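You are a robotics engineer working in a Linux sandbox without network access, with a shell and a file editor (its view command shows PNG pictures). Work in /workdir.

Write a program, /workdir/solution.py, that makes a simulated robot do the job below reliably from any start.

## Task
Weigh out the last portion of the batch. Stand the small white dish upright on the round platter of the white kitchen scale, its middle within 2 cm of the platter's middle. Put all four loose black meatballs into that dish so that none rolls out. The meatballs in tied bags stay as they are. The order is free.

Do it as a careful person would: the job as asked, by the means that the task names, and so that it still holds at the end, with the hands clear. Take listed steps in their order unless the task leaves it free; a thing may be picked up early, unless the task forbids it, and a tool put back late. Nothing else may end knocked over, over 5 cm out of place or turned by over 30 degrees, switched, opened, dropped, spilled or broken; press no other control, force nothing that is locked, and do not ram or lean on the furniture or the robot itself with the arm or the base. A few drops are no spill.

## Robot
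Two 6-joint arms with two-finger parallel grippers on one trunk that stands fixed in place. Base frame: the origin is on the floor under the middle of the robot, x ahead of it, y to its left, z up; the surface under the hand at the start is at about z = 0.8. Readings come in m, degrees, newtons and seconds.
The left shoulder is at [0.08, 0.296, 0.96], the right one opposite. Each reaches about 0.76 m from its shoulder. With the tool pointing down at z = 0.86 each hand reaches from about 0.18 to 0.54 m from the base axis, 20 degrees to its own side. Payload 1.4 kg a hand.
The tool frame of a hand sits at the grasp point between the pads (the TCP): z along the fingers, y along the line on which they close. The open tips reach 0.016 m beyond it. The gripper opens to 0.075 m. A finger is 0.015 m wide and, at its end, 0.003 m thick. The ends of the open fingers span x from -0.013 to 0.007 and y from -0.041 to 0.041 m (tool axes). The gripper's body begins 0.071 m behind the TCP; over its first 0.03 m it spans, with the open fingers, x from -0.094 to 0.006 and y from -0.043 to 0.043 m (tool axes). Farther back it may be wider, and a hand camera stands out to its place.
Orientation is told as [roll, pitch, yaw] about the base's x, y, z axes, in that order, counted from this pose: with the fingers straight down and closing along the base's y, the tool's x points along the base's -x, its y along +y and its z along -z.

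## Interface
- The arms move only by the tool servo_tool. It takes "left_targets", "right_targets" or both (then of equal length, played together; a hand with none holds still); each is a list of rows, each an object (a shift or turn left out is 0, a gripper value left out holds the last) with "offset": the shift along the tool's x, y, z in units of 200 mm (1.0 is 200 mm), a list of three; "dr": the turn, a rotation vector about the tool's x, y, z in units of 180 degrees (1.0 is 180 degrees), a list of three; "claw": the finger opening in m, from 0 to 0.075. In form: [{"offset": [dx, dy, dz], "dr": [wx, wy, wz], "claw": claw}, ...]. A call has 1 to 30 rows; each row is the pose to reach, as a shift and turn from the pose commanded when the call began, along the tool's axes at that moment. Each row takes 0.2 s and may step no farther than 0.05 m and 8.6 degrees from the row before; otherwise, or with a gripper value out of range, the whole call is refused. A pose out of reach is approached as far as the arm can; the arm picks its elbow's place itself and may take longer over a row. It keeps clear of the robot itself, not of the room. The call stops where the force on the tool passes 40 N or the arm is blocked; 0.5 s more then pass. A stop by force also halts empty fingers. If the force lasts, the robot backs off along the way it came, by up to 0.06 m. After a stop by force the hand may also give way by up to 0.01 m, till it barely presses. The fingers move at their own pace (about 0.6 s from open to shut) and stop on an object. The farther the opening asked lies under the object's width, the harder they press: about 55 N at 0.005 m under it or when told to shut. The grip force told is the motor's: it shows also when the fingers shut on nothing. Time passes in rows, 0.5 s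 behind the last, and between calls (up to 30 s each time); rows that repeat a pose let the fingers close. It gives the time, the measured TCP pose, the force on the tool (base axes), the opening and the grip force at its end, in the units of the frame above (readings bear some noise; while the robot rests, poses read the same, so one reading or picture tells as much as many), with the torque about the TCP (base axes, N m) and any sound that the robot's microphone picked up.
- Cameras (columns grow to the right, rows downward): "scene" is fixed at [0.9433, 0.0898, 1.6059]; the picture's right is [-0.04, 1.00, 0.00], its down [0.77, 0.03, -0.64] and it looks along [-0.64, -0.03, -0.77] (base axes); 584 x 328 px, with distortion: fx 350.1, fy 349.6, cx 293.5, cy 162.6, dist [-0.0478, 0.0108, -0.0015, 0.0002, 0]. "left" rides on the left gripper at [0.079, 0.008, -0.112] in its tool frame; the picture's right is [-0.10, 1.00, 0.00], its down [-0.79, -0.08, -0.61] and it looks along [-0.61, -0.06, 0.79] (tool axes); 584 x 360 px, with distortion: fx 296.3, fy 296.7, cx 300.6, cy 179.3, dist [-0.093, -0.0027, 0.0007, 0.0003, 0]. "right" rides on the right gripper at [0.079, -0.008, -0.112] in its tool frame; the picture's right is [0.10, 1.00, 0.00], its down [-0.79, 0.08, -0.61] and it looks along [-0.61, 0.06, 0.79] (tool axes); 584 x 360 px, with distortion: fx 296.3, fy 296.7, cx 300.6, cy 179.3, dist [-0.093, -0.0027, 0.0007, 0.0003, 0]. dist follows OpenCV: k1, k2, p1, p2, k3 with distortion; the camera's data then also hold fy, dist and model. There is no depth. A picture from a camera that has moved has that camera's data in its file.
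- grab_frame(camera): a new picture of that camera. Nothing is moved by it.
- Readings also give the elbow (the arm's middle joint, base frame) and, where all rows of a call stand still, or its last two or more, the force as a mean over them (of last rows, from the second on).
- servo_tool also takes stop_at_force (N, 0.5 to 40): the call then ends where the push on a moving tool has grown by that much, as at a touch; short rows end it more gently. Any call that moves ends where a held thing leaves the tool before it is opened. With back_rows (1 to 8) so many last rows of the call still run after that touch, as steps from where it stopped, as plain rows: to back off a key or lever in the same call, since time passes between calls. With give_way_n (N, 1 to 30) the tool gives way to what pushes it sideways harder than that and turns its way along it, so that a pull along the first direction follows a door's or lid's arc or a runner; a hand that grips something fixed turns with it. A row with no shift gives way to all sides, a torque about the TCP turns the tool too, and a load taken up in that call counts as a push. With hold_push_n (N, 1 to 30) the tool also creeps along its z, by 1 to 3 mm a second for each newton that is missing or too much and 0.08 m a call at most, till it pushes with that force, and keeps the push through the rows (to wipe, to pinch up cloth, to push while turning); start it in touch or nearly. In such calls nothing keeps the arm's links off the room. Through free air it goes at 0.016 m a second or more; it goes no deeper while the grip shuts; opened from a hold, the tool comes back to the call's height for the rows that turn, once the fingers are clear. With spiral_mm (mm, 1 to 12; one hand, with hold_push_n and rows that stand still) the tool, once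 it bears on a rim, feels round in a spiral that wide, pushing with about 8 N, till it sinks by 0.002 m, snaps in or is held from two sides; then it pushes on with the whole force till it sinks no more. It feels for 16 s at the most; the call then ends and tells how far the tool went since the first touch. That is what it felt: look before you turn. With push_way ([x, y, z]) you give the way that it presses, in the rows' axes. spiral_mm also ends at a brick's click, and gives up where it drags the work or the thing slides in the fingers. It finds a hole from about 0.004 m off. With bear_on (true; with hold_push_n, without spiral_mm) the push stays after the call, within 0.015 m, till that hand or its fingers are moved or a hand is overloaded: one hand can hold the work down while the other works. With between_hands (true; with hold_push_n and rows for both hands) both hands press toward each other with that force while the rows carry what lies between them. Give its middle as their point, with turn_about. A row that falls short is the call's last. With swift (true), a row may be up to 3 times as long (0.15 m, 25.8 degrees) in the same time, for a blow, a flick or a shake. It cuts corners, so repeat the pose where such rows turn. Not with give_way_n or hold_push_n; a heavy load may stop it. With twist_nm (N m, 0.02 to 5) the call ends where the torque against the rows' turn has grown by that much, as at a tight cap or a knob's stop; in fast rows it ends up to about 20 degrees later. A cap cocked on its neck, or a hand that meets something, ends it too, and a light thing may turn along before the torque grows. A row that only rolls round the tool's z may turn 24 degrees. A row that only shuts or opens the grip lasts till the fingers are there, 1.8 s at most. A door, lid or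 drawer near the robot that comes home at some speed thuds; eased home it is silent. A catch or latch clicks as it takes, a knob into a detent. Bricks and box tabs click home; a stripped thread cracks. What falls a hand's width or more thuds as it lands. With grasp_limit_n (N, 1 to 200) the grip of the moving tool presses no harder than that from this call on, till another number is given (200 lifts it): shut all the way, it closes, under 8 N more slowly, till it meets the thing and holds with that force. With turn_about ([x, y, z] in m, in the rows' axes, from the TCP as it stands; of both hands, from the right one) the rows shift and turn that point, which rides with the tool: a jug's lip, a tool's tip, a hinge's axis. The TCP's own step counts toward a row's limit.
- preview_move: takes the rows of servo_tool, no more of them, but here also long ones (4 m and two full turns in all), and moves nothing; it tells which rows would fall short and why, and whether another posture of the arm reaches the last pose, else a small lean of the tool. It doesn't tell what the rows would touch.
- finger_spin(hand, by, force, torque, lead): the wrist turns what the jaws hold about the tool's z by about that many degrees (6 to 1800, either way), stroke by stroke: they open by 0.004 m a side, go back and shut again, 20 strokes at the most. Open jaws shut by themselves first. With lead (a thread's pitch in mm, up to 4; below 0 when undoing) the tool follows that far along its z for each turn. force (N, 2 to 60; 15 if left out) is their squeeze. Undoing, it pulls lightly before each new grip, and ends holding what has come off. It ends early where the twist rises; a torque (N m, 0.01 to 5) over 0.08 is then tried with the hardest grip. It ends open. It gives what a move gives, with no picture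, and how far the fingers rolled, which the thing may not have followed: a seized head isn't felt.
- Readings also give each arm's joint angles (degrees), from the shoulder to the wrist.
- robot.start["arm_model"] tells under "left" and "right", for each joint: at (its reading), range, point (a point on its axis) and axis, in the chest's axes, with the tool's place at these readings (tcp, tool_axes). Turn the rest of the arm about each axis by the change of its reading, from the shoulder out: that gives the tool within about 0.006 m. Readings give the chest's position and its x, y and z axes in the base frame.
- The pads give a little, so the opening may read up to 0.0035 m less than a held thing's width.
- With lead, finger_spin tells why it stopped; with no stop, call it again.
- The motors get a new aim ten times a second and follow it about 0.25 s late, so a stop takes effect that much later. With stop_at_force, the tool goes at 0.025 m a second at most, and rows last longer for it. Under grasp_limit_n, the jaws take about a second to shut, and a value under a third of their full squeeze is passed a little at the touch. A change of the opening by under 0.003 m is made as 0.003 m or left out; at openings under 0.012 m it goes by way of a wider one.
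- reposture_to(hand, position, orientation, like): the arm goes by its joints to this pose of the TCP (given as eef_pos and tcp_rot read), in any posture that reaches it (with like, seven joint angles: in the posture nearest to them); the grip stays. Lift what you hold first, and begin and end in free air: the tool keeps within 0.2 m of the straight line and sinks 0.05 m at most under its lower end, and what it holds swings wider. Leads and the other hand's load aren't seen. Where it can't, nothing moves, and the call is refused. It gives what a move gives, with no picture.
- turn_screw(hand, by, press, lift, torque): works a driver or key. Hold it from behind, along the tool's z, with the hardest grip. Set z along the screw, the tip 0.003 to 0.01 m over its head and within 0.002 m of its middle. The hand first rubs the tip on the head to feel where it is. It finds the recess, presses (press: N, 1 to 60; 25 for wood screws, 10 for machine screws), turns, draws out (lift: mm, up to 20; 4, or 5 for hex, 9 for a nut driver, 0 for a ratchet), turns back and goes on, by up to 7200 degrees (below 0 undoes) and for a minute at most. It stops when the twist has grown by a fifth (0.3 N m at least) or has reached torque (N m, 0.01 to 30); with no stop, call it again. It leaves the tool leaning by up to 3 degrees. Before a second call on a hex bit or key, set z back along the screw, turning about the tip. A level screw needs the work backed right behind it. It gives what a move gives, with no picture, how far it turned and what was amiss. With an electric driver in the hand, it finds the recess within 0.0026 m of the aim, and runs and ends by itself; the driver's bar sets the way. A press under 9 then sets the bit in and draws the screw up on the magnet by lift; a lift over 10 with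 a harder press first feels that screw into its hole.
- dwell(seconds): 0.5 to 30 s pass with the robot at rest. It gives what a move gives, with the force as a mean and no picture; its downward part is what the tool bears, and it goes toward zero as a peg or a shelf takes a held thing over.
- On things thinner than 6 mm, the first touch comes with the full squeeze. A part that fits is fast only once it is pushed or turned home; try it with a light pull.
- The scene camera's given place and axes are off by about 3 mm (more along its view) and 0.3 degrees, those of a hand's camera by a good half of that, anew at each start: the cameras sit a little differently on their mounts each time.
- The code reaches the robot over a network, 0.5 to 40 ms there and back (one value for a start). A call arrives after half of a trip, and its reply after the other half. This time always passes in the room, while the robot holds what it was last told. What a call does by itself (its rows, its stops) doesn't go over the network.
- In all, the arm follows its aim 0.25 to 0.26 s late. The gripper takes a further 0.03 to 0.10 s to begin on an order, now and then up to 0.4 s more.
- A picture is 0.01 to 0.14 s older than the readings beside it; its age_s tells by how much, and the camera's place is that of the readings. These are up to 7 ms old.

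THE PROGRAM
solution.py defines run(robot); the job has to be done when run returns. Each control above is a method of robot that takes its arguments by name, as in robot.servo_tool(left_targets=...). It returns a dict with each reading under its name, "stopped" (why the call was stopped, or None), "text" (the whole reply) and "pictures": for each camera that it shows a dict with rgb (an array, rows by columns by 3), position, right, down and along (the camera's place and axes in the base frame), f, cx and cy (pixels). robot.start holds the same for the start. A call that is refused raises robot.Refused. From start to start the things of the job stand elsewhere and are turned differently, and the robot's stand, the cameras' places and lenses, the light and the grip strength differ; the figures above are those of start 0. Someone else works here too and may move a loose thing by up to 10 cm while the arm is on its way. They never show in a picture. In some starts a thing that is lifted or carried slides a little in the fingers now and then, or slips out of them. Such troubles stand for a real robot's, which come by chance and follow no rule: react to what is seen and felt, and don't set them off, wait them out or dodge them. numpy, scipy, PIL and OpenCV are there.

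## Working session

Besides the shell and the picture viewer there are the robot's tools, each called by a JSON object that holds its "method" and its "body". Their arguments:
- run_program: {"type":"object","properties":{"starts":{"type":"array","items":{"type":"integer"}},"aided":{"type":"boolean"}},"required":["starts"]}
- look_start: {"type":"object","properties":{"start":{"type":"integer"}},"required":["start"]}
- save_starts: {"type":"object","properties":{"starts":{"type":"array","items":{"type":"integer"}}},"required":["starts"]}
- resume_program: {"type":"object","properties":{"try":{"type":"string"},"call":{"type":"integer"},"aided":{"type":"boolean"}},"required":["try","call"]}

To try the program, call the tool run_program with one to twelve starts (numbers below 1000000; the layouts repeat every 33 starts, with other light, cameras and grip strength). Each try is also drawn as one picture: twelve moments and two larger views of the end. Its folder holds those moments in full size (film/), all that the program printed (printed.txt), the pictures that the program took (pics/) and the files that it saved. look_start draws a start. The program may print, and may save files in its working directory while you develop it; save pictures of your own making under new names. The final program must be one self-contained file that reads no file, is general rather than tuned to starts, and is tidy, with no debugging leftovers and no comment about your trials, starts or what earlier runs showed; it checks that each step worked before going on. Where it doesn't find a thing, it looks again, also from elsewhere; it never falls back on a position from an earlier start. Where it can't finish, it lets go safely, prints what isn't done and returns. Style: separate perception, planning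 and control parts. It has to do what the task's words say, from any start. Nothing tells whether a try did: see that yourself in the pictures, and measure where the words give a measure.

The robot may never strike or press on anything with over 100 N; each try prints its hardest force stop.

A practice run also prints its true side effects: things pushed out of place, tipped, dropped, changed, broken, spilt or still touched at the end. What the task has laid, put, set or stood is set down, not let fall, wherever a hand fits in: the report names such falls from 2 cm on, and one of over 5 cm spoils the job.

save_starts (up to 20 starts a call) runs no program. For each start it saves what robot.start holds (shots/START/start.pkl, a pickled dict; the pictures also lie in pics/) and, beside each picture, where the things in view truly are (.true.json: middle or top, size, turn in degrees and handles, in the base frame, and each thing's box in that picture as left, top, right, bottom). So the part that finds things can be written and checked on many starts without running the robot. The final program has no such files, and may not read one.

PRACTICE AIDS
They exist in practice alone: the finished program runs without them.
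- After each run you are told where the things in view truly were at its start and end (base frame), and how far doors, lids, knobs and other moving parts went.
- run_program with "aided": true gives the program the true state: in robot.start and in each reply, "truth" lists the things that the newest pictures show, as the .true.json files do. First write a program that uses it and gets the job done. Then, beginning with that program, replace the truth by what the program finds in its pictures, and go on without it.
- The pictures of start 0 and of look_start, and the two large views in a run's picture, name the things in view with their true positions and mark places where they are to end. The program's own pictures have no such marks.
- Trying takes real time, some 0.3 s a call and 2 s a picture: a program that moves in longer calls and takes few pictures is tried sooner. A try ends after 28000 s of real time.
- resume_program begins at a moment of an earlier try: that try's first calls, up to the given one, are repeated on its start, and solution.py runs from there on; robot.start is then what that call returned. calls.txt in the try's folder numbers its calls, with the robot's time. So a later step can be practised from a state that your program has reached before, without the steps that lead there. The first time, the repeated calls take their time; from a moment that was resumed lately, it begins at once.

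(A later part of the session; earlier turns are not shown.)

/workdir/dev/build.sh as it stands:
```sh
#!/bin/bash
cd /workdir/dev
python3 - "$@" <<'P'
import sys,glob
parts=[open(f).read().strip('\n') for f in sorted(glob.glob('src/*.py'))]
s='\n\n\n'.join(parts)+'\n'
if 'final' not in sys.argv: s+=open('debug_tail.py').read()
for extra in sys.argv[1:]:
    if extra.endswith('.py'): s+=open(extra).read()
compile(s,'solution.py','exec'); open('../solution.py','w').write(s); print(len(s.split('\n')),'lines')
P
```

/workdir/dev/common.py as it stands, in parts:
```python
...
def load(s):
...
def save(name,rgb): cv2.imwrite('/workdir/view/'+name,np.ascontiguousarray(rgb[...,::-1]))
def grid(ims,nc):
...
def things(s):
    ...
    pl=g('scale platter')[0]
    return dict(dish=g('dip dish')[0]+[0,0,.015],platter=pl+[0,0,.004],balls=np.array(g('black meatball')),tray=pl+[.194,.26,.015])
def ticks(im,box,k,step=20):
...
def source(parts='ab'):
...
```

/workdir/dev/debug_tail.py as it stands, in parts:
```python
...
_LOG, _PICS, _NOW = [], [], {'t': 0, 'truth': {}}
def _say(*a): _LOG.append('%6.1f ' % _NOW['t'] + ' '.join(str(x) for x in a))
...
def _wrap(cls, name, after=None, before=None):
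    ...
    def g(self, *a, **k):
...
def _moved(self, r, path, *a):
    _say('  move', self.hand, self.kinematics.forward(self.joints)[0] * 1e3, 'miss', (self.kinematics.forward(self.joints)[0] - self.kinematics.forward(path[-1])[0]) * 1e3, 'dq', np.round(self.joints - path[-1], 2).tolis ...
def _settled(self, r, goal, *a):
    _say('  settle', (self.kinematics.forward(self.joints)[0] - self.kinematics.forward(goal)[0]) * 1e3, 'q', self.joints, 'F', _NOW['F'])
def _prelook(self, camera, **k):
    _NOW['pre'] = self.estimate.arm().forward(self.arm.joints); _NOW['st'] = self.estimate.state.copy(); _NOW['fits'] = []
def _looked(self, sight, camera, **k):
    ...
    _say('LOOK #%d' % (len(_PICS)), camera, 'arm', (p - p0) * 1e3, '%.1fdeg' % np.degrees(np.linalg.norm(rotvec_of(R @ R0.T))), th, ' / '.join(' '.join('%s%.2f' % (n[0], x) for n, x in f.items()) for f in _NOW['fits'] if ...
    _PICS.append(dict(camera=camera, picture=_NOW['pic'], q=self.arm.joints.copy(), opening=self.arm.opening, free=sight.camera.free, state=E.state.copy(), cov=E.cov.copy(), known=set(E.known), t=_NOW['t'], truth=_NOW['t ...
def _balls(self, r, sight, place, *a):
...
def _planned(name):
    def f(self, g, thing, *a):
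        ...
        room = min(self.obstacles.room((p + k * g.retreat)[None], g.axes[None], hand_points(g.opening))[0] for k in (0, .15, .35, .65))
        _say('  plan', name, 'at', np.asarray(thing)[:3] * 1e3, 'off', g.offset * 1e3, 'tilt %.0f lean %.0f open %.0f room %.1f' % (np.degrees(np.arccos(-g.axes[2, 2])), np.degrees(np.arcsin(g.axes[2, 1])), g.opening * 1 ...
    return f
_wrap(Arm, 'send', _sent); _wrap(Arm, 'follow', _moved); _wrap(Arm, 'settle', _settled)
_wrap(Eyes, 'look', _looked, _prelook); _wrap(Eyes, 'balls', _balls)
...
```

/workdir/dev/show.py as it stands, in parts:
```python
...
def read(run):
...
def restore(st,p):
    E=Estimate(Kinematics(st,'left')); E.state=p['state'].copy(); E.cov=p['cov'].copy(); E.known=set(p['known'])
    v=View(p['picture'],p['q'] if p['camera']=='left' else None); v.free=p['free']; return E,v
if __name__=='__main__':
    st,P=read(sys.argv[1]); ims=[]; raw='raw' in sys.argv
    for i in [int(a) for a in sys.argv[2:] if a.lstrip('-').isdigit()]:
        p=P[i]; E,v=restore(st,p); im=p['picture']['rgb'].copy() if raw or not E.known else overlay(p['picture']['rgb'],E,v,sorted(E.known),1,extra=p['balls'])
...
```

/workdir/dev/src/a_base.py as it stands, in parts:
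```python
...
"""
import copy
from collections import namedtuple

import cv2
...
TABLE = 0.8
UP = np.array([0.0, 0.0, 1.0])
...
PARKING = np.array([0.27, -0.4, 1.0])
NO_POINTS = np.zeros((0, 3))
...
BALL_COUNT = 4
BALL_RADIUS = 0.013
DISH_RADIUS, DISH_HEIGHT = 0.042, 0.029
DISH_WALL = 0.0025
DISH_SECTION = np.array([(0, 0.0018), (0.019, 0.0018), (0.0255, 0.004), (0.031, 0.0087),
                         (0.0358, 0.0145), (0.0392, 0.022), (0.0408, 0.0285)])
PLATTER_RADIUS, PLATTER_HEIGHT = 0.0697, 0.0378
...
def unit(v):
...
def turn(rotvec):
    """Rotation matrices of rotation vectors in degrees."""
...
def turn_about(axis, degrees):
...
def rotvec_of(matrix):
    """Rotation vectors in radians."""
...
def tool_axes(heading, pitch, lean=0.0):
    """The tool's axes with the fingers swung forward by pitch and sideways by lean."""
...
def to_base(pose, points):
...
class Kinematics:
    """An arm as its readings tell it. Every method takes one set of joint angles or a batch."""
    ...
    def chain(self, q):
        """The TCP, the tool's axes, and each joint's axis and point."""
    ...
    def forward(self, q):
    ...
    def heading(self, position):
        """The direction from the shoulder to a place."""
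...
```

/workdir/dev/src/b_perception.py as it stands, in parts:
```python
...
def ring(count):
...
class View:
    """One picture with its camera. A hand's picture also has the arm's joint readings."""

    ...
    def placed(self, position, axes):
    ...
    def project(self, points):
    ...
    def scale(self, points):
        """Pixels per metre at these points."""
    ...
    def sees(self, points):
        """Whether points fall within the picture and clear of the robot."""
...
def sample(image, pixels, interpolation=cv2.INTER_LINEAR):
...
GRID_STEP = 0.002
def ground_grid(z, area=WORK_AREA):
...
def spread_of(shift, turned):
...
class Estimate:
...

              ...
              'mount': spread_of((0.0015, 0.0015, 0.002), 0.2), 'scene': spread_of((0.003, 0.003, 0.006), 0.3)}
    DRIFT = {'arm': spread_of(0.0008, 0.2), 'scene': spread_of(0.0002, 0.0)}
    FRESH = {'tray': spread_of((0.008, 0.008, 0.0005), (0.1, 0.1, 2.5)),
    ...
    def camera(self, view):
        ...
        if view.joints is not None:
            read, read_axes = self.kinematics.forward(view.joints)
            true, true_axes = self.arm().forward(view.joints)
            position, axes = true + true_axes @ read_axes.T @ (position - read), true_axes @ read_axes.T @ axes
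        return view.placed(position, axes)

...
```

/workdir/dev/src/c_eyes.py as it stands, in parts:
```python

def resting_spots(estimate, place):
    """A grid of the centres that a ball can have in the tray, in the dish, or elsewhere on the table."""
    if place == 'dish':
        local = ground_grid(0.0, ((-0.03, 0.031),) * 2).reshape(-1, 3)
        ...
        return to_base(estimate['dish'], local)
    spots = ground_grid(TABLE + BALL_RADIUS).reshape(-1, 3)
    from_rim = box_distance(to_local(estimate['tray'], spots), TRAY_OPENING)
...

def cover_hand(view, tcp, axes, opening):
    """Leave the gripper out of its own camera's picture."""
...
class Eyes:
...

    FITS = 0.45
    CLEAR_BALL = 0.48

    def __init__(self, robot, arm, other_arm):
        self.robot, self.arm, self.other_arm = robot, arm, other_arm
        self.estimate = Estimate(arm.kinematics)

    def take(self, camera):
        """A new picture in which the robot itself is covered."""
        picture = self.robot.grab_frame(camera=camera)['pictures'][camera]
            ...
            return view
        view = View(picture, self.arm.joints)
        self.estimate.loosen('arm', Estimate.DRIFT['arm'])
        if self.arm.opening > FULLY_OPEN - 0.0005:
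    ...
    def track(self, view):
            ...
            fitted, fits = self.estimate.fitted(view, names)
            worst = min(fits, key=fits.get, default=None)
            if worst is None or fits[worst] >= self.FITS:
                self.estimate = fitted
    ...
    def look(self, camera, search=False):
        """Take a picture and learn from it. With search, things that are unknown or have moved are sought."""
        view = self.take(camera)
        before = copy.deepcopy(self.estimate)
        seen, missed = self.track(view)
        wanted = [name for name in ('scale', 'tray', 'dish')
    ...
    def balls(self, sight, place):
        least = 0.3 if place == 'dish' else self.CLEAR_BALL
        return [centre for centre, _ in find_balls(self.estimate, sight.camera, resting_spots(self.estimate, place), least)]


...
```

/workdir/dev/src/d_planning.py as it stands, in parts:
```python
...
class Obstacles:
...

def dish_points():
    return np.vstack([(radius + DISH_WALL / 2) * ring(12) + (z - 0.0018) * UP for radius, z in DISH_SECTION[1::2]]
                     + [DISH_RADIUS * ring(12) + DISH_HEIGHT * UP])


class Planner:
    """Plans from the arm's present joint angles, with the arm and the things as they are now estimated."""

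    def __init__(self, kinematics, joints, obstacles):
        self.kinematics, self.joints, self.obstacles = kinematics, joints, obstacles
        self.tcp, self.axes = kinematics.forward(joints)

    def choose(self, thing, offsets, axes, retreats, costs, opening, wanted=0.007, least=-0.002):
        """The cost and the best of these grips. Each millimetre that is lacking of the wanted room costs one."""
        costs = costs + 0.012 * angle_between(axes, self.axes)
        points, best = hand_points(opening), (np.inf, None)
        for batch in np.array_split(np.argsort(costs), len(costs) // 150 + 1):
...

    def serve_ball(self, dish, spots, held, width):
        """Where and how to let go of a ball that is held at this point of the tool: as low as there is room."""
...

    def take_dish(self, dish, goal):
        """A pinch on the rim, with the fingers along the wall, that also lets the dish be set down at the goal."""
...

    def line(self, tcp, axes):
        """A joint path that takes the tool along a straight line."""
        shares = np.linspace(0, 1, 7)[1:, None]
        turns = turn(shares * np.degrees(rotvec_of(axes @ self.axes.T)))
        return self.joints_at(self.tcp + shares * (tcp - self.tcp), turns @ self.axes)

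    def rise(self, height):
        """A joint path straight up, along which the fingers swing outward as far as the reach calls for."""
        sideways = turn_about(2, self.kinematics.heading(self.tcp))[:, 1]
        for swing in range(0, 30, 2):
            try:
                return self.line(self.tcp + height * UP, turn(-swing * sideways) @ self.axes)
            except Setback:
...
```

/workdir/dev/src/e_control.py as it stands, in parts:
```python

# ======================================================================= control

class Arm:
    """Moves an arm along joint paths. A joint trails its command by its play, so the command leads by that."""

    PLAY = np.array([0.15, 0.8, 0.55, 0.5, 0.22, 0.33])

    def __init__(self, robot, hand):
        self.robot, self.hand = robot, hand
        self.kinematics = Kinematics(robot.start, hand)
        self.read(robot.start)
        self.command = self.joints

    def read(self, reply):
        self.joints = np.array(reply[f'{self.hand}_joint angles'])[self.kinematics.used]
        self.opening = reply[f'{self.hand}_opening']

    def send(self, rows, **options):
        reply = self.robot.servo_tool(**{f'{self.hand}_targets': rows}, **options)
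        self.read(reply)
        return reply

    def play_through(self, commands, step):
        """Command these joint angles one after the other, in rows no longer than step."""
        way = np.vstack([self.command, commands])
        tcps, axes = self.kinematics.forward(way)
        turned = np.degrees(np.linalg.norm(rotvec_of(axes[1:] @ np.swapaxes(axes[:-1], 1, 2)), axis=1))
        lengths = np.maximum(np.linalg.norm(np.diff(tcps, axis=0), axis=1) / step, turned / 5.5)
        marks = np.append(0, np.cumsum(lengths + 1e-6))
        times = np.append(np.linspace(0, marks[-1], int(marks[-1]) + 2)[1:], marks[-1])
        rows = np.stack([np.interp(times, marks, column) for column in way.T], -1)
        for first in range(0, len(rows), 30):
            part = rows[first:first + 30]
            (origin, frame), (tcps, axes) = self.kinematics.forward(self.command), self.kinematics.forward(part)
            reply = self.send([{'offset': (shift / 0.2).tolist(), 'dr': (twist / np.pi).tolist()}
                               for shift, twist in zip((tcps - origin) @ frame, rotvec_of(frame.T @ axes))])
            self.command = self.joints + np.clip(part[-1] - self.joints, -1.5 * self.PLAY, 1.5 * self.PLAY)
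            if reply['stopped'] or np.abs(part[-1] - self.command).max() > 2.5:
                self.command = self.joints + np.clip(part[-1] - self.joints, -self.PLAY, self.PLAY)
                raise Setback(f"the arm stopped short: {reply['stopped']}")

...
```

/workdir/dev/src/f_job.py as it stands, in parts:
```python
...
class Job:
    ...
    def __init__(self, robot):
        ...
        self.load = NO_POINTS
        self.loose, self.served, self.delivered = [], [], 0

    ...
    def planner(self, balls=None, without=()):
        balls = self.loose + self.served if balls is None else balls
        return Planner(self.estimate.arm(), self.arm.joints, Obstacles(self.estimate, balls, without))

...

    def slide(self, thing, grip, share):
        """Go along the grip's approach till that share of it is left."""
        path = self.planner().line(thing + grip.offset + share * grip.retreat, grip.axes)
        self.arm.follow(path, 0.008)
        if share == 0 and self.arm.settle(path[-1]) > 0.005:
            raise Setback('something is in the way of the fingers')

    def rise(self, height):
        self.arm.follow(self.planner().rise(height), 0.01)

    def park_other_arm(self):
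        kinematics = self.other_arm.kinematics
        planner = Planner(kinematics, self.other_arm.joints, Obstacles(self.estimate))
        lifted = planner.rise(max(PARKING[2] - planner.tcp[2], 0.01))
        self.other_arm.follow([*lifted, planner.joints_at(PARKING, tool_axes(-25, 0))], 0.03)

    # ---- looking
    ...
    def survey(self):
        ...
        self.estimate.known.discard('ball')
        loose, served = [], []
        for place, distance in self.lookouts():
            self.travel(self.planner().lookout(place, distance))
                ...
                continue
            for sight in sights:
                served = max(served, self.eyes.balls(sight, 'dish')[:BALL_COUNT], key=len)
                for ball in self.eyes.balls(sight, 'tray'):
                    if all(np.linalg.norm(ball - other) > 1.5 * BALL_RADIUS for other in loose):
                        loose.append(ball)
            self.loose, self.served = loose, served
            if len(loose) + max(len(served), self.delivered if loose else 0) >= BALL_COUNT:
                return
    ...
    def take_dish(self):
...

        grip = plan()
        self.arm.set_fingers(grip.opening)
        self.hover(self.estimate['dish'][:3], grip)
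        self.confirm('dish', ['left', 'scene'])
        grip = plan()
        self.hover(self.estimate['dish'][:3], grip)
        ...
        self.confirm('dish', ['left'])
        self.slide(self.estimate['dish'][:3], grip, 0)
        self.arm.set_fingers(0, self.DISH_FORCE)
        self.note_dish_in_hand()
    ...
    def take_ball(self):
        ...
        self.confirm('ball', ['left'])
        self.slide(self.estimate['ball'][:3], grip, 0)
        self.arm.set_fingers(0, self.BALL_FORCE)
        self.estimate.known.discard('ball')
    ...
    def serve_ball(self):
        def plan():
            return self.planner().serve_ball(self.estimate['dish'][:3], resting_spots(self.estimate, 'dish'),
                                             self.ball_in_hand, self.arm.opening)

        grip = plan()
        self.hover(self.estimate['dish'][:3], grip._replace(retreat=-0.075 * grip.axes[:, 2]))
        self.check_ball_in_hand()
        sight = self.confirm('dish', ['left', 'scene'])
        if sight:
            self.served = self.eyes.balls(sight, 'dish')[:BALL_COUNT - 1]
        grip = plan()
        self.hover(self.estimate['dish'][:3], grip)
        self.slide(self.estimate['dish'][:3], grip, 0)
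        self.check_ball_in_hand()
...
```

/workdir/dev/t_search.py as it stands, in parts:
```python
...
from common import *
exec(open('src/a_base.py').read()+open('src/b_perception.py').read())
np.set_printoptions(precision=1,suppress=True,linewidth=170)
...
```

```bash
cd /workdir/dev && cat > an6.py <<'E'
from common import *
from scipy.optimize import least_squares
exec(source('a'))
np.set_printoptions(precision=2,suppress=True,linewidth=200)
for s in (4,6):
    st,log=pickle.load(open(f'/workdir/runs/007_start{s}/exp.pkl','rb')); K=Kinematics(st,'left')
    C=np.array([l[1] for l in log]); Q=np.array([np.array(l[2]['left_joint angles'])[K.used] for l in log]); P=np.array([l[2]['left_eef_pos'] for l in log])
    PC,AC=K.forward(C)
    for k in range(3):
        sl=slice(61*k,61*k+61)
        t,_,ax,pt=K.chain(C[61*k]); rad=unit(t-pt[1]); side=ax[1]; arc=np.cross(rad,side); F=np.array([rad,side,arc])
        c=(PC[sl]-t)@F.T*1e3; p=(P[sl]-t)@F.T*1e3
        def res(x):
            q=p[0]-x[3:6]; out=[]
            for ci in c:
                q=np.clip(q,ci-abs(x[:3]),ci+abs(x[:3])); out.append(q)
            return p-np.array(out)-x[3:6]
        r=least_squares(lambda x:res(x).ravel(),[1,1.5,6,0,0,0])
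        print(s,k,'dist %.2f'%np.linalg.norm(t-pt[1]),'play',r.x[:3],'off',r.x[3:],'rms',res(r.x).std(0),'max',abs(res(r.x)).max(0))
        if k==1 and s==4:
            for i in range(1,61): print(log[61*k+i][0], c[i]-c[i-1], 'lead',c[i]-p[i],'moved',p[i]-p[i-1], 'dc',C[61*k+i,1:4]-C[61*k+i-1,1:4])
E
python3 an6.py
```

```text
4 0 dist 0.34 play [1.57 1.13 7.26] off [-0.2   0.14  0.41] rms [0.95 0.76 2.81] max [2.8  1.58 8.07]
4 1 dist 0.51 play [0.54 1.35 7.45] off [-0.55  0.63 -1.88] rms [0.93 0.96 3.09] max [ 2.46  2.45 10.2 ]
rand [-4.3   6.29  6.09] lead [-0.45 -0.    4.74] moved [-1.29  6.05 -2.29] dc [-1.25  0.87  0.28]
rand [6.33 0.23 2.34] lead [ 0.14 -0.49 -2.52] moved [5.74 0.72 9.6 ] dc [ 1.29 -2.65  0.59]
rand [ 1.24  2.21 11.47] lead [0.94 0.51 8.12] moved [0.43 1.2  0.83] dc [-1.34  0.24 -0.72]
rand [-11.49 -13.74 -36.43] lead [ 0.04 -1.   -2.96] moved [-10.59 -12.23 -25.36] dc [2.49 2.4  1.23]
rand [12.65 11.97 32.33] lead [-0.36 -0.13  7.26] moved [13.05 11.1  22.11] dc [-1.75 -2.89 -0.98]
rand [-10.33  -0.39  -8.8 ] lead [-2.32 -1.29  6.42] moved [-8.37  0.77 -7.97] dc [-1.05  3.24  0.2 ]
dwell [0. 0. 0.] lead [-2.46 -0.6   6.52] moved [ 0.14 -0.69 -0.09] dc [0. 0. 0.]
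rand [13.3  -8.29 -3.41] lead [ 0.07 -3.65 -4.21] moved [10.77 -5.24  7.32] dc [ 2.35 -2.92 -1.06]
rand [-12.8    7.35  -1.23] lead [-0.92 -0.32  2.75] moved [-11.81   4.03  -8.19] dc [-1.08  1.53  2.  ]
rand [  3.51 -10.29  22.04] lead [-0.05 -1.27 10.69] moved [ 2.65 -9.34 14.1 ] dc [-1.41 -1.85  0.31]
rand [ -1.57  12.94 -17.69] lead [-1.59  0.07 -7.  ] moved [-0.03 11.59  0.01] dc [ 1.3   1.23 -0.35]
rand [ 15.77 -17.38   1.58] lead [ 1.95 -1.87 -5.72] moved [ 12.23 -15.44   0.3 ] dc [ 0.94 -1.11 -3.05]
rand [-10.63   7.78  -1.24] lead [ 0.11  2.61 -4.28] moved [-8.78  3.3  -2.68] dc [-0.02 -0.42  2.78]
rand [10.7  -7.34 -2.13] lead [ 1.24  0.46 -1.02] moved [ 9.57 -5.19 -5.38] dc [ 0.31  0.66 -3.13]
rand [-14.21   2.36 -17.69] lead [-2.07  1.11 -7.77] moved [-10.89   1.72 -10.94] dc [1.02 0.93 2.93]
rand [ 0.87 10.39  9.44] lead [0.07 1.19 5.36] moved [-1.28 10.31 -3.69] dc [-1.59  1.04 -1.02]
rand [  2.8  -15.59  -2.3 ] lead [ 0.08 -2.68  2.98] moved [  2.8  -11.71   0.08] dc [-0.37  1.4  -1.77]
rand [-7.81  9.97 15.08] lead [ 1.1   2.45 10.52] moved [-8.83  4.84  7.54] dc [-0.83 -2.19  3.56]
rand [15.81 16.65 16.7 ] lead [0.72 2.1  9.1 ] moved [16.18 17.   18.12] dc [-0.79 -0.94 -3.24]
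dwell [0. 0. 0.] lead [0.65 2.09 8.7 ] moved [0.07 0.02 0.41] dc [0. 0. 0.]
rand [ -4.45 -15.   -11.73] lead [-0.53 -2.54 -0.2 ] moved [ -3.27 -10.37  -2.83] dc [ 0.02  2.14 -0.37]
rand [ -6.66   2.31 -24.33] lead [-0.88 -0.25 -7.68] moved [ -6.32   0.01 -16.85] dc [2.07 0.83 0.88]
rand [ -9.12 -10.87  13.36] lead [-0.39 -2.69  7.23] moved [-9.62 -8.43 -1.54] dc [-1.8   0.    2.26]
rand [ 9.97 14.87  5.73] lead [1.03 2.05 6.27] moved [ 8.55 10.13  6.68] dc [ 0.47 -1.56 -1.24]
rand [ -2.88   0.42 -14.89] lead [ 0.19  1.42 -7.19] moved [-2.03  1.05 -1.44] dc [ 2.14 -1.08  1.56]
rand [3.49 1.33 9.09] lead [1.01 1.86 0.22] moved [2.67 0.9  1.68] dc [-1.17  0.49 -1.16]
rand [-10.58 -12.08   2.02] lead [-0.11 -2.42  4.78] moved [-9.46 -7.8  -2.53] dc [-1.73  2.26  0.76]
rand [ 8.97  9.96 -2.28] lead [ 2.83  0.41 -3.12] moved [6.03 7.13 5.61] dc [ 1.56 -1.94 -0.72]
rand [ 1.55 -3.82  1.37] lead [ 1.86 -0.41 -2.92] moved [ 2.52 -3.    1.17] dc [-0.35  0.52 -0.82]
rand [ -5.72  -4.75 -14.48] lead [ 0.21 -2.97 -5.11] moved [ -4.07  -2.18 -12.3 ] dc [ 1.92 -0.93  2.07]
rand [ 5.77  7.87 13.51] lead [3.01 0.49 7.1 ] moved [2.96 4.4  1.3 ] dc [-1.42  0.14 -1.32]
rand [-6.26 -5.26 -7.43] lead [ 1.26 -2.63  0.87] moved [-4.51 -2.13 -1.2 ] dc [ 0.65 -0.01  1.49]
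dwell [0. 0. 0.] lead [ 1.25 -2.53  0.77] moved [ 0.01 -0.1   0.1 ] dc [0. 0. 0.]
rand [12.62 -4.25 12.3 ] lead [ 1.84 -1.34  7.17] moved [12.02 -5.44  5.9 ] dc [-0.69 -0.55 -2.8 ]
rand [-5.21 -0.76 -4.88] lead [ 0.09 -0.64  5.82] moved [-3.46 -1.47 -3.54] dc [-0.75  2.19 -0.28]
rand [-2.93  9.05 -9.58] lead [-0.52  1.67  1.81] moved [-2.32  6.75 -5.56] dc [ 0.29  1.31 -0.19]
rand [-9.57  8.87  2.03] lead [-0.07  2.06  7.09] moved [-10.02   8.47  -3.26] dc [-0.56  0.09  2.22]
rand [  9.   -18.74   7.54] lead [ 1.34 -3.3   2.32] moved [  7.59 -13.37  12.32] dc [ 0.92 -2.88 -0.07]
rand [7.3  9.27 1.25] lead [0.68 0.88 1.44] moved [7.96 5.09 2.13] dc [-0.19  0.58 -2.2 ]
ramp [-5.1  -3.57 -4.73] lead [-0.73 -1.01 -2.35] moved [-3.69 -1.68 -0.95] dc [ 0.43 -0.17  1.37]
ramp [ 0.01 -0.67 -1.08] lead [ 0.57 -0.94 -3.55] moved [-1.29 -0.74  0.11] dc [ 0.25 -0.25  0.17]
ramp [ 0.   -0.67 -1.08] lead [ 0.37 -1.72 -2.74] moved [ 0.2   0.12 -1.89] dc [ 0.25 -0.25  0.17]
ramp [-0.   -0.67 -1.08] lead [ 1.2  -1.52 -3.47] moved [-0.83 -0.86 -0.36] dc [ 0.25 -0.25  0.18]
ramp [-0.01 -0.67 -1.08] lead [ 1.13 -1.79 -4.65] moved [ 0.07 -0.39  0.1 ] dc [ 0.25 -0.25  0.17]
ramp [-0.01 -0.67 -1.08] lead [ 1.32 -2.01 -5.42] moved [-0.2  -0.45 -0.31] dc [ 0.25 -0.25  0.17]
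ramp [-0.02 -0.66 -1.08] lead [ 0.76 -1.96 -6.54] moved [ 0.54 -0.72  0.04] dc [ 0.25 -0.25  0.17]
ramp [-0.02 -0.66 -1.08] lead [ 0.8  -2.1  -7.02] moved [-0.06 -0.53 -0.61] dc [ 0.25 -0.25  0.17]
ramp [-0.03 -0.66 -1.09] lead [ 0.66 -2.05 -6.81] moved [ 0.12 -0.71 -1.3 ] dc [ 0.25 -0.25  0.18]
ramp [0.03 0.66 1.09] lead [ 0.8  -1.67 -5.12] moved [-0.11  0.28 -0.61] dc [-0.25  0.25 -0.18]
ramp [0.02 0.66 1.08] lead [ 1.07 -1.16 -4.22] moved [-0.25  0.16  0.18] dc [-0.25  0.25 -0.17]
ramp [0.02 0.66 1.08] lead [-0.1  -0.81 -2.81] moved [ 1.19  0.31 -0.32] dc [-0.25  0.25 -0.17]
ramp [0.01 0.67 1.08] lead [ 0.13 -0.81 -1.51] moved [-0.21  0.67 -0.21] dc [-0.25  0.25 -0.17]
ramp [0.01 0.67 1.08] lead [ 0.48 -1.   -0.21] moved [-0.35  0.85 -0.22] dc [-0.25  0.25 -0.17]
ramp [0.   0.67 1.08] lead [-0.09 -0.22  1.54] moved [ 0.57 -0.11 -0.66] dc [-0.25  0.25 -0.18]
ramp [-0.    0.67  1.08] lead [0.24 0.2  2.85] moved [-0.34  0.24 -0.22] dc [-0.25  0.25 -0.17]
ramp [-0.01  0.67  1.08] lead [0.   0.32 4.31] moved [ 0.23  0.54 -0.39] dc [-0.25  0.25 -0.17]
ramp [-0.01  0.67  1.08] lead [-0.08  0.87  5.19] moved [0.07 0.12 0.2 ] dc [-0.25  0.25 -0.17]
ramp [-0.02  0.67  1.08] lead [0.19 0.57 6.19] moved [-0.29  0.97  0.08] dc [-0.25  0.25 -0.18]
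ramp [-0.02  0.67  1.08] lead [-0.13  0.06  7.45] moved [ 0.3   1.17 -0.18] dc [-0.25  0.25 -0.17]
ramp [-0.03  0.67  1.08] lead [0.22 0.29 8.55] moved [-0.39  0.44 -0.03] dc [-0.25  0.25 -0.18]
4 2 dist 0.53 play [1.04 1.56 7.59] off [-1.18  1.06 -2.09] rms [0.76 0.86 2.83] max [ 1.68  2.13 10.23]
6 0 dist 0.34 play [1.33 1.17 6.12] off [-0.37  0.7   0.13] rms [1.1  0.74 2.8 ] max [2.24 1.8  9.83]
6 1 dist 0.51 play [0.54 1.38 7.23] off [-0.29  1.22 -1.73] rms [0.92 1.02 3.99] max [ 2.81  2.94 10.62]
6 2 dist 0.53 play [0.96 1.46 6.64] off [-1.43  1.64 -2.85] rms [0.96 0.72 3.88] max [ 2.71  1.85 12.25]
```

```bash
cd /workdir/dev && cat > v1.py <<'E'
from show import *
np.set_printoptions(precision=1,suppress=True,linewidth=200)
st,P=read(sys.argv[1]); ims=[]
for i in map(int,sys.argv[2:]):
    p=P[i]; E,v=restore(st,p); cam=E.camera(v); c=E['dish'][:3]+[0,0,.02]; u=cam.project(c); s=cam.scale(c)*.055
    M=np.array([[150/s,0,150-u[0]*150/s],[0,150/s,150-u[1]*150/s]])
    im=cv2.warpAffine(p['picture']['rgb'],M,(300,300),flags=cv2.INTER_CUBIC); im=np.clip(im*1.4,0,255).astype(np.uint8)
    T=[np.array(t['centre']) for t in p['truth'].get('black meatball',[])]; D=p['truth'].get('dip dish')
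    if D: print(i,'dish',np.array(D[0]['centre'])*1e3,'est',E['dish'][:3]*1e3,[(t-D[0]['centre']+[0,0,.015])*1e3 for t in T if np.linalg.norm(t-c)<.06])
    cv2.putText(im,str(i),(3,15),0,.5,(255,255,0),1); ims.append(im)
save('a.png',grid(ims,5))
E
python3 v1.py 006 10 11 12 13 15 16 17 18 19 20 21 22 24 25 29
```

```text
10 dish [462. -80. 853.] est [460.1 -81.7 839.1] []
11 dish [462. -80. 853.] est [460.  -81.8 839.2] [array([-1., 11., 21.])]
12 dish [462. -80. 853.] est [460.2 -81.8 839.3] [array([-1., 11., 21.])]
13 dish [462. -80. 853.] est [460.8 -81.6 839.3] [array([-1., 11., 21.])]
15 dish [462. -80. 853.] est [460.8 -81.9 839.3] [array([-1., 11., 21.])]
16 dish [462. -81. 853.] est [460.7 -81.8 839.3] [array([  0., -15.,  21.]), array([-1., 12., 21.])]
17 dish [462. -81. 853.] est [460.8 -82.  839.4] [array([  0., -15.,  21.]), array([-1., 12., 21.])]
18 dish [462. -81. 853.] est [461.  -82.4 839.6] [array([  0., -15.,  21.]), array([-1., 12., 21.])]
19 dish [462. -81. 853.] est [461.1 -82.3 839.7] [array([  0., -15.,  21.]), array([-1., 12., 21.])]
20 dish [462. -81. 853.] est [461.  -82.3 839.8] [array([  0., -15.,  21.]), array([-1., 12., 21.])]
21 dish [462. -81. 853.] est [461.  -82.4 839.8] [array([  0., -15.,  21.]), array([-1., 12., 21.])]
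22 dish [462. -81. 853.] est [460.8 -82.6 839.9] [array([  0., -15.,  21.]), array([-1., 12., 21.])]
24 dish [462. -81. 853.] est [460.7 -82.8 839.8] [array([  0., -15.,  21.]), array([-1., 12., 21.])]
25 dish [463. -81. 853.] est [460.6 -82.8 839.9] [array([ -7., -13.,  21.]), array([20., -8., 21.]), array([-2., 13., 21.])]
29 dish [463. -81. 853.] est [460.9 -82.7 840. ] [array([ -7., -13.,  21.]), array([20., -8., 21.]), array([-2., 13., 21.])]
```

View /workdir/view/a.png

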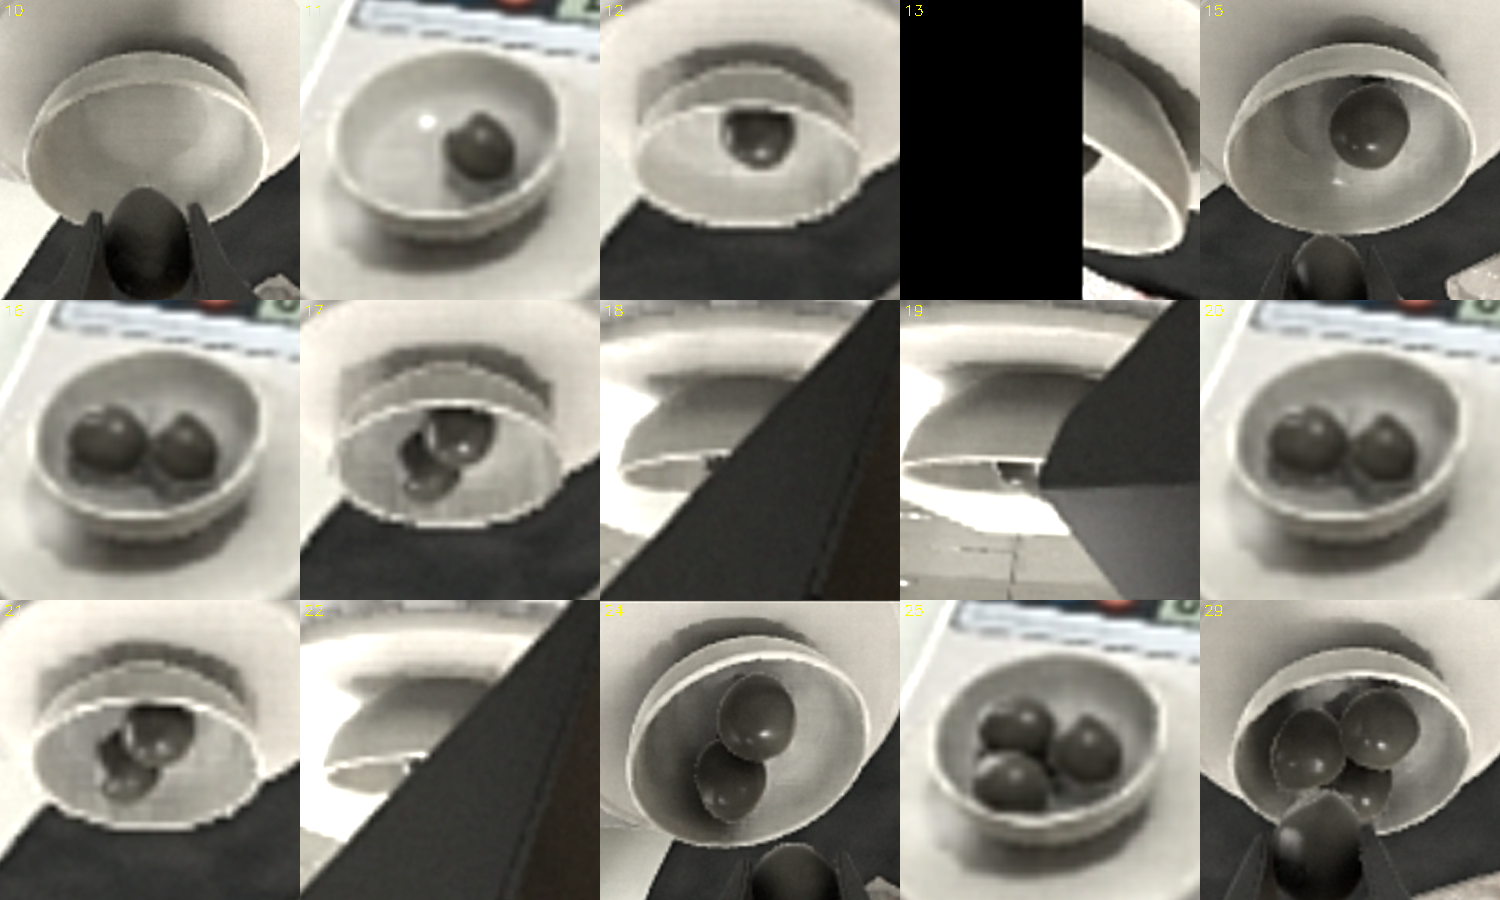

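```bash
cd /workdir/dev && cp -r src src_v1 && python3 - <<'E'
import re
def sub(f,a,b,n=1):
    s=open('src/'+f).read(); assert s.count(a)>=1,(f,a); open('src/'+f,'w').write(s.replace(a,b) if n==0 else s.replace(a,b,n))
sub('a_base.py','''DISH_WALL = 0.0025
DISH_SECTION = np.array([(0, 0.0018), (0.019, 0.0018), (0.0255, 0.004), (0.031, 0.0087),
                         (0.0358, 0.0145), (0.0392, 0.022), (0.0408, 0.0285)])''','''DISH_WALL, DISH_FLOOR = 0.0025, 0.008
DISH_SECTION = np.array([(0, 0.0068), (0.0285, 0.0068), (0.0358, 0.0145), (0.0392, 0.022), (0.0408, 0.0285)])''')
sub('a_base.py','import copy\n','import copy\nimport itertools\n')
sub('b_perception.py','''    """One picture with its camera. A hand's picture also has the arm's joint readings."""''','''    """One picture with its camera. A hand's picture has the arm's joint readings and is placed in the tool frame."""''')
sub('b_perception.py','''            read, read_axes = self.kinematics.forward(view.joints)
            true, true_axes = self.arm().forward(view.joints)
            position, axes = true + true_axes @ read_axes.T @ (position - read), true_axes @ read_axes.T @ axes
''','''            tcp, tool = self.arm().forward(view.joints)
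            position, axes = tcp + tool @ position, tool @ axes
''')
sub('b_perception.py','''    DRIFT = {'arm': spread_of(0.0008, 0.2), 'scene': spread_of(0.0002, 0.0)}''','''    DRIFT = {'arm': spread_of(0.0008, 0.2), 'scene': spread_of(0.0002, 0.0),
             'dish': spread_of((0.0005, 0.0005, 0.0), 0.0)}''')
s=open('src/c_eyes.py').read()
a=s.index('def resting_spots'); b=s.index('    spots = ground_grid(TABLE + BALL_RADIUS)')
s=s[:a]+'''def resting_spots(estimate, place):
    """A grid of the centres that a ball can have in the tray, or elsewhere on the table."""
'''+s[b:]
s=s.replace('''def cover_hand(''','''def find_balls_in_dish(estimate, camera):
    """The centres, in the dish's frame, of the balls that best cover what is dark inside the dish."""
    dish, grid = estimate['dish'], ground_grid(0.0, ((-0.05, 0.051),) * 2).reshape(-1, 3)
    radii = np.linalg.norm(grid, axis=1)
    mouth = to_base(dish, grid[radii < DISH_RADIUS - 0.004] + DISH_HEIGHT * UP)
    mouth = mouth[camera.sees(mouth)]
    around = to_base(dish, grid[np.abs(radii - DISH_RADIUS) < 0.003] + DISH_HEIGHT * UP)
    white = np.percentile(sample(camera.light, camera.project(around)), 70)
    dark = np.clip((white - 0.6 - sample(camera.light, camera.project(mouth))) / 0.15, -1, 1)
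    spots = grid[radii < 0.0255] + (DISH_FLOOR + BALL_RADIUS) * UP
    rays, offsets = unit(mouth - camera.position), to_base(dish, spots) - camera.position
    covers = (offsets ** 2).sum(1)[:, None] - (offsets @ rays.T) ** 2 < (0.95 * BALL_RADIUS) ** 2
    apart = np.linalg.norm(spots[:, None] - spots, axis=-1) > 1.7 * BALL_RADIUS
    price = 0.25 * np.pi * (BALL_RADIUS / GRID_STEP) ** 2

    def with_best_added(chosen):
        gains = covers @ (dark * ~covers[chosen].any(0)) * apart[chosen].all(0)
        return chosen + [gains.argmax()] if gains.max() > price else chosen

    trials = []
    for first in np.flatnonzero(covers @ dark > price)[::5]:
        chosen = [first]
        for _ in range(BALL_COUNT - 1):
            chosen = with_best_added(chosen)
        for _ in range(2 * BALL_COUNT):
            chosen = with_best_added(chosen[1:])
        trials.append(chosen)
    return spots[max(trials, key=lambda chosen: dark @ covers[chosen].any(0) - price * len(chosen), default=[])]


def cover_hand(''')
s=s.replace('''    FITS = 0.45
''','''    FITS = {'scale': 0.45, 'tray': 0.36, 'dish': 0.45, 'ball': 0.33}
''').replace('''        self.estimate = Estimate(arm.kinematics)
''','''        self.estimate = Estimate(arm.kinematics)
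        view, (tcp, tool) = View(robot.start['pictures']['left']), arm.kinematics.forward(arm.joints)
        self.mount = (view.position - tcp) @ tool, tool.T @ view.axes
''').replace("view = View(picture, self.arm.joints)\n","view = View(picture, self.arm.joints).placed(*self.mount)\n")
s=s.replace('''            worst = min(fits, key=fits.get, default=None)
            if worst is None or fits[worst] >= self.FITS:''','''            worst = min(fits, key=lambda name: fits[name] - self.FITS[name], default=None)
            if worst is None or fits[worst] >= self.FITS[worst]:''')
s=s.replace('''        view = self.take(camera)
''','''        view = self.take(camera)
        self.estimate.loosen('dish', Estimate.DRIFT['dish'])
''')
s=s.replace('''        least = 0.3 if place == 'dish' else self.CLEAR_BALL
        return [centre for centre, _ in find_balls(self.estimate, sight.camera, resting_spots(self.estimate, place), least)]
''','''        spots = resting_spots(self.estimate, place)
        return [centre for centre, _ in find_balls(self.estimate, sight.camera, spots, self.CLEAR_BALL)]

    def balls_in_dish(self, sight):
        return find_balls_in_dish(self.estimate, sight.camera)
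''')
open('src/c_eyes.py','w').write(s)

s=open('src/d_planning.py').read()
a=s.index('def dish_points'); b=s.index('class Planner')
s=s[:a]+'''def dish_points():
    profile = [(0.022, 0.0), *(DISH_SECTION[1:] + [DISH_WALL / 2, 0])]
    return np.vstack([radius * ring(12) + z * UP for radius, z in profile])


def serving_spots(served):
    """Spots for the next ball in the dish's frame, and costs that grow as they leave less room for four in a ring."""
    spots = 0.02 * ring(24) + (DISH_FLOOR + BALL_RADIUS) * UP
    gaps = np.linalg.norm(spots[:, None] - served, axis=-1)
    misfits = [sum((np.roll(gaps[:, i], 6 * corner) for i, corner in enumerate(corners)), np.zeros(len(spots)))
               for corners in itertools.permutations((1, 2, 3), len(served))]
    lifts = np.sqrt(np.maximum((2 * BALL_RADIUS) ** 2 - gaps ** 2, 0)).max(1, initial=0)
    return spots, lifts, 300 * np.min(misfits, 0) + 300 * lifts


'''+s[b:]
a=s.index('    def serve_ball'); b=s.index('    def take_dish')
s=s[:a]+'''    def serve_ball(self, dish, served, held, width):
        """Where and how to let go of a ball that is held at this point of the tool: as low as there is room."""
        spots, lifts, crowding = serving_spots(served)
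        axes, costs = self.orientations(dish[:3], range(-90, 91, 15), range(0, 51, 6), (-12, 0, 12))
        which, drop, way = combinations(np.argsort(crowding[::2])[:12 if len(served) == 0 else 6] * 2,
                                        (0.004, 0.007, 0.01, 0.013, 0.016), range(len(axes)))
        drop = np.maximum(drop, lifts[which] + 0.001)
        centres = to_base(dish, spots[which]) + drop[:, None] * UP
        retreats = 0.045 * unit(UP - 1.5 * axes[way, :, 2])
        choice = self.choose(dish[:3], centres - dish[:3] - axes[way] @ held, axes[way], retreats,
                             costs[way] + crowding[which] + 500 * drop, width + 0.009, 0.004)
        return self.best_of([choice], 'set the meatball into the dish')

'''+s[b:]
s=s.replace('''    def line(self, tcp, axes):
        """A joint path that takes the tool along a straight line."""
        shares = np.linspace(0, 1, 7)[1:, None]
        turns = turn(shares * np.degrees(rotvec_of(axes @ self.axes.T)))
        return self.joints_at(self.tcp + shares * (tcp - self.tcp), turns @ self.axes)
''','''    def line(self, tcp, swing=0.0):
        """A joint path that takes the tool along a straight line while the fingers swing outward."""
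        shares = np.linspace(0, 1, 7)[1:, None]
        sideways = turn_about(2, self.kinematics.heading(self.tcp))[:, 1]
        return self.joints_at(self.tcp + shares * (tcp - self.tcp), turn(-swing * shares * sideways) @ self.axes)
''').replace('''        sideways = turn_about(2, self.kinematics.heading(self.tcp))[:, 1]
        for swing in range(0, 30, 2):
            try:
                return self.line(self.tcp + height * UP, turn(-swing * sideways) @ self.axes)''','''        for swing in range(0, 30, 2):
            try:
                return self.line(self.tcp + height * UP, swing)''')
open('src/d_planning.py','w').write(s)

open('src/e_control.py','w').write('''
# ======================================================================= control

class Arm:
    """Moves an arm along joint paths.

    A joint trails its command by its play, so the command leads the aim by that much. What the
    joints still miss their aim by is taken to stay the same through a short move.
    """

    PLAY = np.array([0.18, 0.78, 0.33, 0.17, 0.25, 0.27])

    def __init__(self, robot, hand):
        self.robot, self.hand = robot, hand
        self.kinematics = Kinematics(robot.start, hand)
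        self.read(robot.start)
        self.aim, self.lead = self.joints, np.zeros(6)

    def read(self, reply):
        self.joints = np.array(reply[f'{self.hand}_joint angles'])[self.kinematics.used]
        self.opening = reply[f'{self.hand}_opening']

    def send(self, rows, **options):
        reply = self.robot.servo_tool(**{f'{self.hand}_targets': rows}, **options)
        self.read(reply)
        return reply

    def rows_along(self, commands, step):
        """Commands at even steps along these, the first and the last included."""
        tcps, axes = self.kinematics.forward(commands)
        turned = np.degrees(np.linalg.norm(rotvec_of(axes[1:] @ np.swapaxes(axes[:-1], 1, 2)), axis=1))
        lengths = np.maximum(np.linalg.norm(np.diff(tcps, axis=0), axis=1) / step, turned / 5.5)
        marks = np.append(0, np.cumsum(lengths + 1e-6))
        times = np.append(np.linspace(0, marks[-1], int(marks[-1]) + 2), marks[-1])
        return np.stack([np.interp(times, marks, column) for column in commands.T], -1)

    def follow(self, path, step):
        """Go along a joint path in rows no longer than step."""
        nearness = np.clip(1.5 - np.abs(path - self.joints).max(1, keepdims=True) / 16, 0, 1)
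        commands = [self.aim + self.lead]
        for aim in path + nearness * (self.aim - self.joints):
            self.lead = np.where(np.abs(aim - self.aim) > 0.01, self.PLAY * np.sign(aim - self.aim), self.lead)
            commands += [self.aim + 0.25 * (aim - self.aim) + self.lead, aim + self.lead]
            self.aim = aim
        rows = self.rows_along(np.array(commands), step)
        for first in range(0, len(rows) - 1, 30):
            tcps, axes = self.kinematics.forward(rows[first:first + 31])
            reply = self.send([{'offset': (shift / 0.2).tolist(), 'dr': (twist / np.pi).tolist()}
                               for shift, twist in zip((tcps[1:] - tcps[0]) @ axes[0], rotvec_of(axes[0].T @ axes[1:]))])
            if reply['stopped'] or np.linalg.norm(self.kinematics.forward(self.joints)[0] - tcps[-1]) > 0.025:
                self.aim, self.lead = self.joints, np.zeros(6)
                raise Setback(f"the arm stopped short ({reply['stopped'] or 'it did not arrive'})")

    def set_fingers(self, opening, force=None):
        self.send([{'claw': float(opening)}] * 2, **({'grasp_limit_n': force} if force else {}))
''')

s=open('src/f_job.py').read()
s=s.replace('''        self.loose, self.served, self.delivered = [], [], 0''','''        self.loose, self.served, self.delivered = [], NO_POINTS, 0''')
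s=s.replace('''        balls = self.loose + self.served if balls is None else balls
''','''        balls = [*self.loose, *to_base(self.estimate['dish'], self.served)] if balls is None else balls
''')
a=s.index('    def slide'); b=s.index('    def rise')
s=s[:a]+'''    def slide(self, thing, grip, share):
        """Go along the grip's approach till that share of it is left."""
        self.arm.follow(self.planner().line(thing + grip.offset + share * grip.retreat), 0.008)

    def land(self, thing, grip):
        """Go to the end of the grip's approach, a little short at first so that no joint has to turn back."""
        self.slide(thing, grip, 0.04)
        for _ in range(2):
            miss = thing + grip.offset - self.tool()[0]
            if np.linalg.norm(miss[:2]) < 0.0018 and -0.002 < miss[2] < 0.004:
                return
            self.slide(thing, grip, 0)
        if np.linalg.norm(thing + grip.offset - self.tool()[0]) > 0.007:
            raise Setback('something is in the way of the fingers')

'''+s[b:]
s=s.replace("self.other_arm.follow([*lifted, planner.joints_at(PARKING, tool_axes(-25, 0))], 0.03)","self.other_arm.follow(np.array([*lifted, planner.joints_at(PARKING, tool_axes(-25, 0))]), 0.03)")
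s=s.replace("loose, served = [], []\n","loose = []\n").replace('''            for sight in sights:
                served = max(served, self.eyes.balls(sight, 'dish')[:BALL_COUNT], key=len)
''','''            self.served = self.eyes.balls_in_dish(sights[0])
            for sight in sights:
''').replace("self.loose, self.served = loose, served","self.loose = loose").replace("max(len(served), self","max(len(self.served), self")
s=s.replace("self.slide(self.estimate['dish'][:3], grip, 0)\n","self.land(self.estimate['dish'][:3], grip)\n").replace("self.slide(self.estimate['ball'][:3], grip, 0)\n","self.land(self.estimate['ball'][:3], grip)\n")
s=s.replace('''        grip = plan()
        self.slide(self.platter(), grip, 0)
''','''        grip = plan()
        self.hover(self.platter(), grip, ['dish'])
        self.slide(self.platter(), grip, 0.4)
        self.land(self.platter(), grip)
''')
s=s.replace('''            return self.planner().serve_ball(self.estimate['dish'][:3], resting_spots(self.estimate, 'dish'),
                                             self.ball_in_hand, self.arm.opening)''','''            return self.planner().serve_ball(self.estimate['dish'], self.served[:3], self.ball_in_hand, self.arm.opening)''')
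s=s.replace('''        self.hover(self.estimate['dish'][:3], grip._replace(retreat=-0.075 * grip.axes[:, 2]))
        self.check_ball_in_hand()
        sight = self.confirm('dish', ['left', 'scene'])
        if sight:
            self.served = self.eyes.balls(sight, 'dish')[:BALL_COUNT - 1]
        grip = plan()
        self.hover(self.estimate['dish'][:3], grip)
''','''        self.hover(self.estimate['dish'][:3], grip._replace(retreat=-0.07 * grip.axes[:, 2]))
        self.check_ball_in_hand()
        self.confirm('dish', ['left', 'scene'])
        self.slide(self.estimate['dish'][:3], grip, 0.5)
''')
open('src/f_job.py','w').write(s)

s=open('debug_tail.py').read()
a=s.index('def _settled'); b=s.index('def _prelook')
s=s[:a]+'''def _landed(self, r, thing, grip):
    _say('  LANDED', (self.tool()[0] - thing - grip.offset) * 1e3, 'ang %.1f' % angle_between(self.tool()[1], grip.axes), 'F', _NOW['F'])
def _indish(self, r, sight):
    _say('  in dish', np.round(r[:, :2] * 1e3).astype(int).tolist())
    for P in _PICS[-2:]:
        if P['free'] is sight.camera.free: P['balls'] += list(to_base(self.estimate['dish'], r))
'''+s[b:]
s=s.replace("_wrap(Arm, 'settle', _settled)","_wrap(Job, 'land', _landed); _wrap(Eyes, 'balls_in_dish', _indish)")
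s=s.replace("'dq', np.round(self.joints - path[-1], 2).tolist(), ","")
s=s.replace("free=sight.camera.free,","free=sight.camera.free, mount=self.mount,")
s=s.replace("        _say('  plan', name,","        if name == 'serve_ball': _say('  spot', (g.offset + g.axes @ a[1]) * 1e3, 'held', a[1] * 1e3)\n        _say('  plan', name,")
open('debug_tail.py','w').write(s)
s=open('show.py').read()
s=s.replace("v.free=p['free']; return E,v","""v.free=p['free']
    if p['camera']=='left':
        t,A=E.kinematics.forward(p['q']); v=v.placed(*p.get('mount',((v.position-t)@A,A.T@v.axes)))
    return E,v""")
open('show.py','w').write(s)
E
cat > t_dish.py <<'E'
from show import *
import time
np.set_printoptions(precision=0,suppress=True,linewidth=200)
st,P=read(sys.argv[1])
for i,p in enumerate(P):
    if 'dish' not in p['known'] or p['step'] not in('survey','serve_ball'): continue
    E,v=restore(st,p); t=time.time(); r=find_balls_in_dish(E,E.camera(v)); D=p['truth'].get('dip dish')
    T=[np.array(t['centre'])-D[0]['centre'] for t in p['truth'].get('black meatball',[])] if D else []
    print(i,p['camera'],(r[:,:2]*1e3).round().tolist(),'true',[(t[:2]*1e3).round().tolist() for t in T if np.linalg.norm(t)<.045],'%.1fs'%(time.time()-t))
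E
./build.sh && python3 t_dish.py 006
```

```text
1296 lines
0 scene [] true [] 0.0s
1 left [] true [] 0.0s
6 scene [] true [] 0.0s
7 left [] true [] 0.0s
10 left [] true [] 0.0s
11 scene [[2.0, 12.0]] true [[-1.0, 11.0]] 0.1s
12 left [[-4.0, 14.0]] true [[-1.0, 11.0]] 0.1s
15 left [[-6.0, 14.0]] true [[-1.0, 11.0]] 0.1s
16 scene [[4.0, -14.0], [6.0, 12.0]] true [[0.0, -15.0], [-1.0, 12.0]] 0.4s
17 left [[-4.0, -8.0], [-4.0, 16.0]] true [[0.0, -15.0], [-1.0, 12.0]] 0.2s
20 scene [[6.0, -14.0], [8.0, 12.0]] true [[0.0, -15.0], [-1.0, 12.0]] 0.3s
21 left [[-4.0, -8.0], [-4.0, 16.0]] true [[0.0, -15.0], [-1.0, 12.0]] 0.1s
24 left [[-24.0, -6.0], [-6.0, -24.0], [-2.0, -2.0], [-12.0, 18.0]] true [[0.0, -15.0], [-1.0, 12.0]] 0.2s
25 scene [[20.0, -4.0], [-6.0, -12.0], [4.0, 16.0]] true [[-7.0, -13.0], [20.0, -8.0], [-2.0, 13.0]] 0.3s
26 left [] true [[-7.0, -13.0], [20.0, -8.0], [-2.0, 13.0]] 0.0s
29 left [[-20.0, -4.0], [-8.0, -24.0], [14.0, -8.0], [-10.0, 16.0]] true [[-7.0, -13.0], [20.0, -8.0], [-2.0, 13.0]] 0.5s
```

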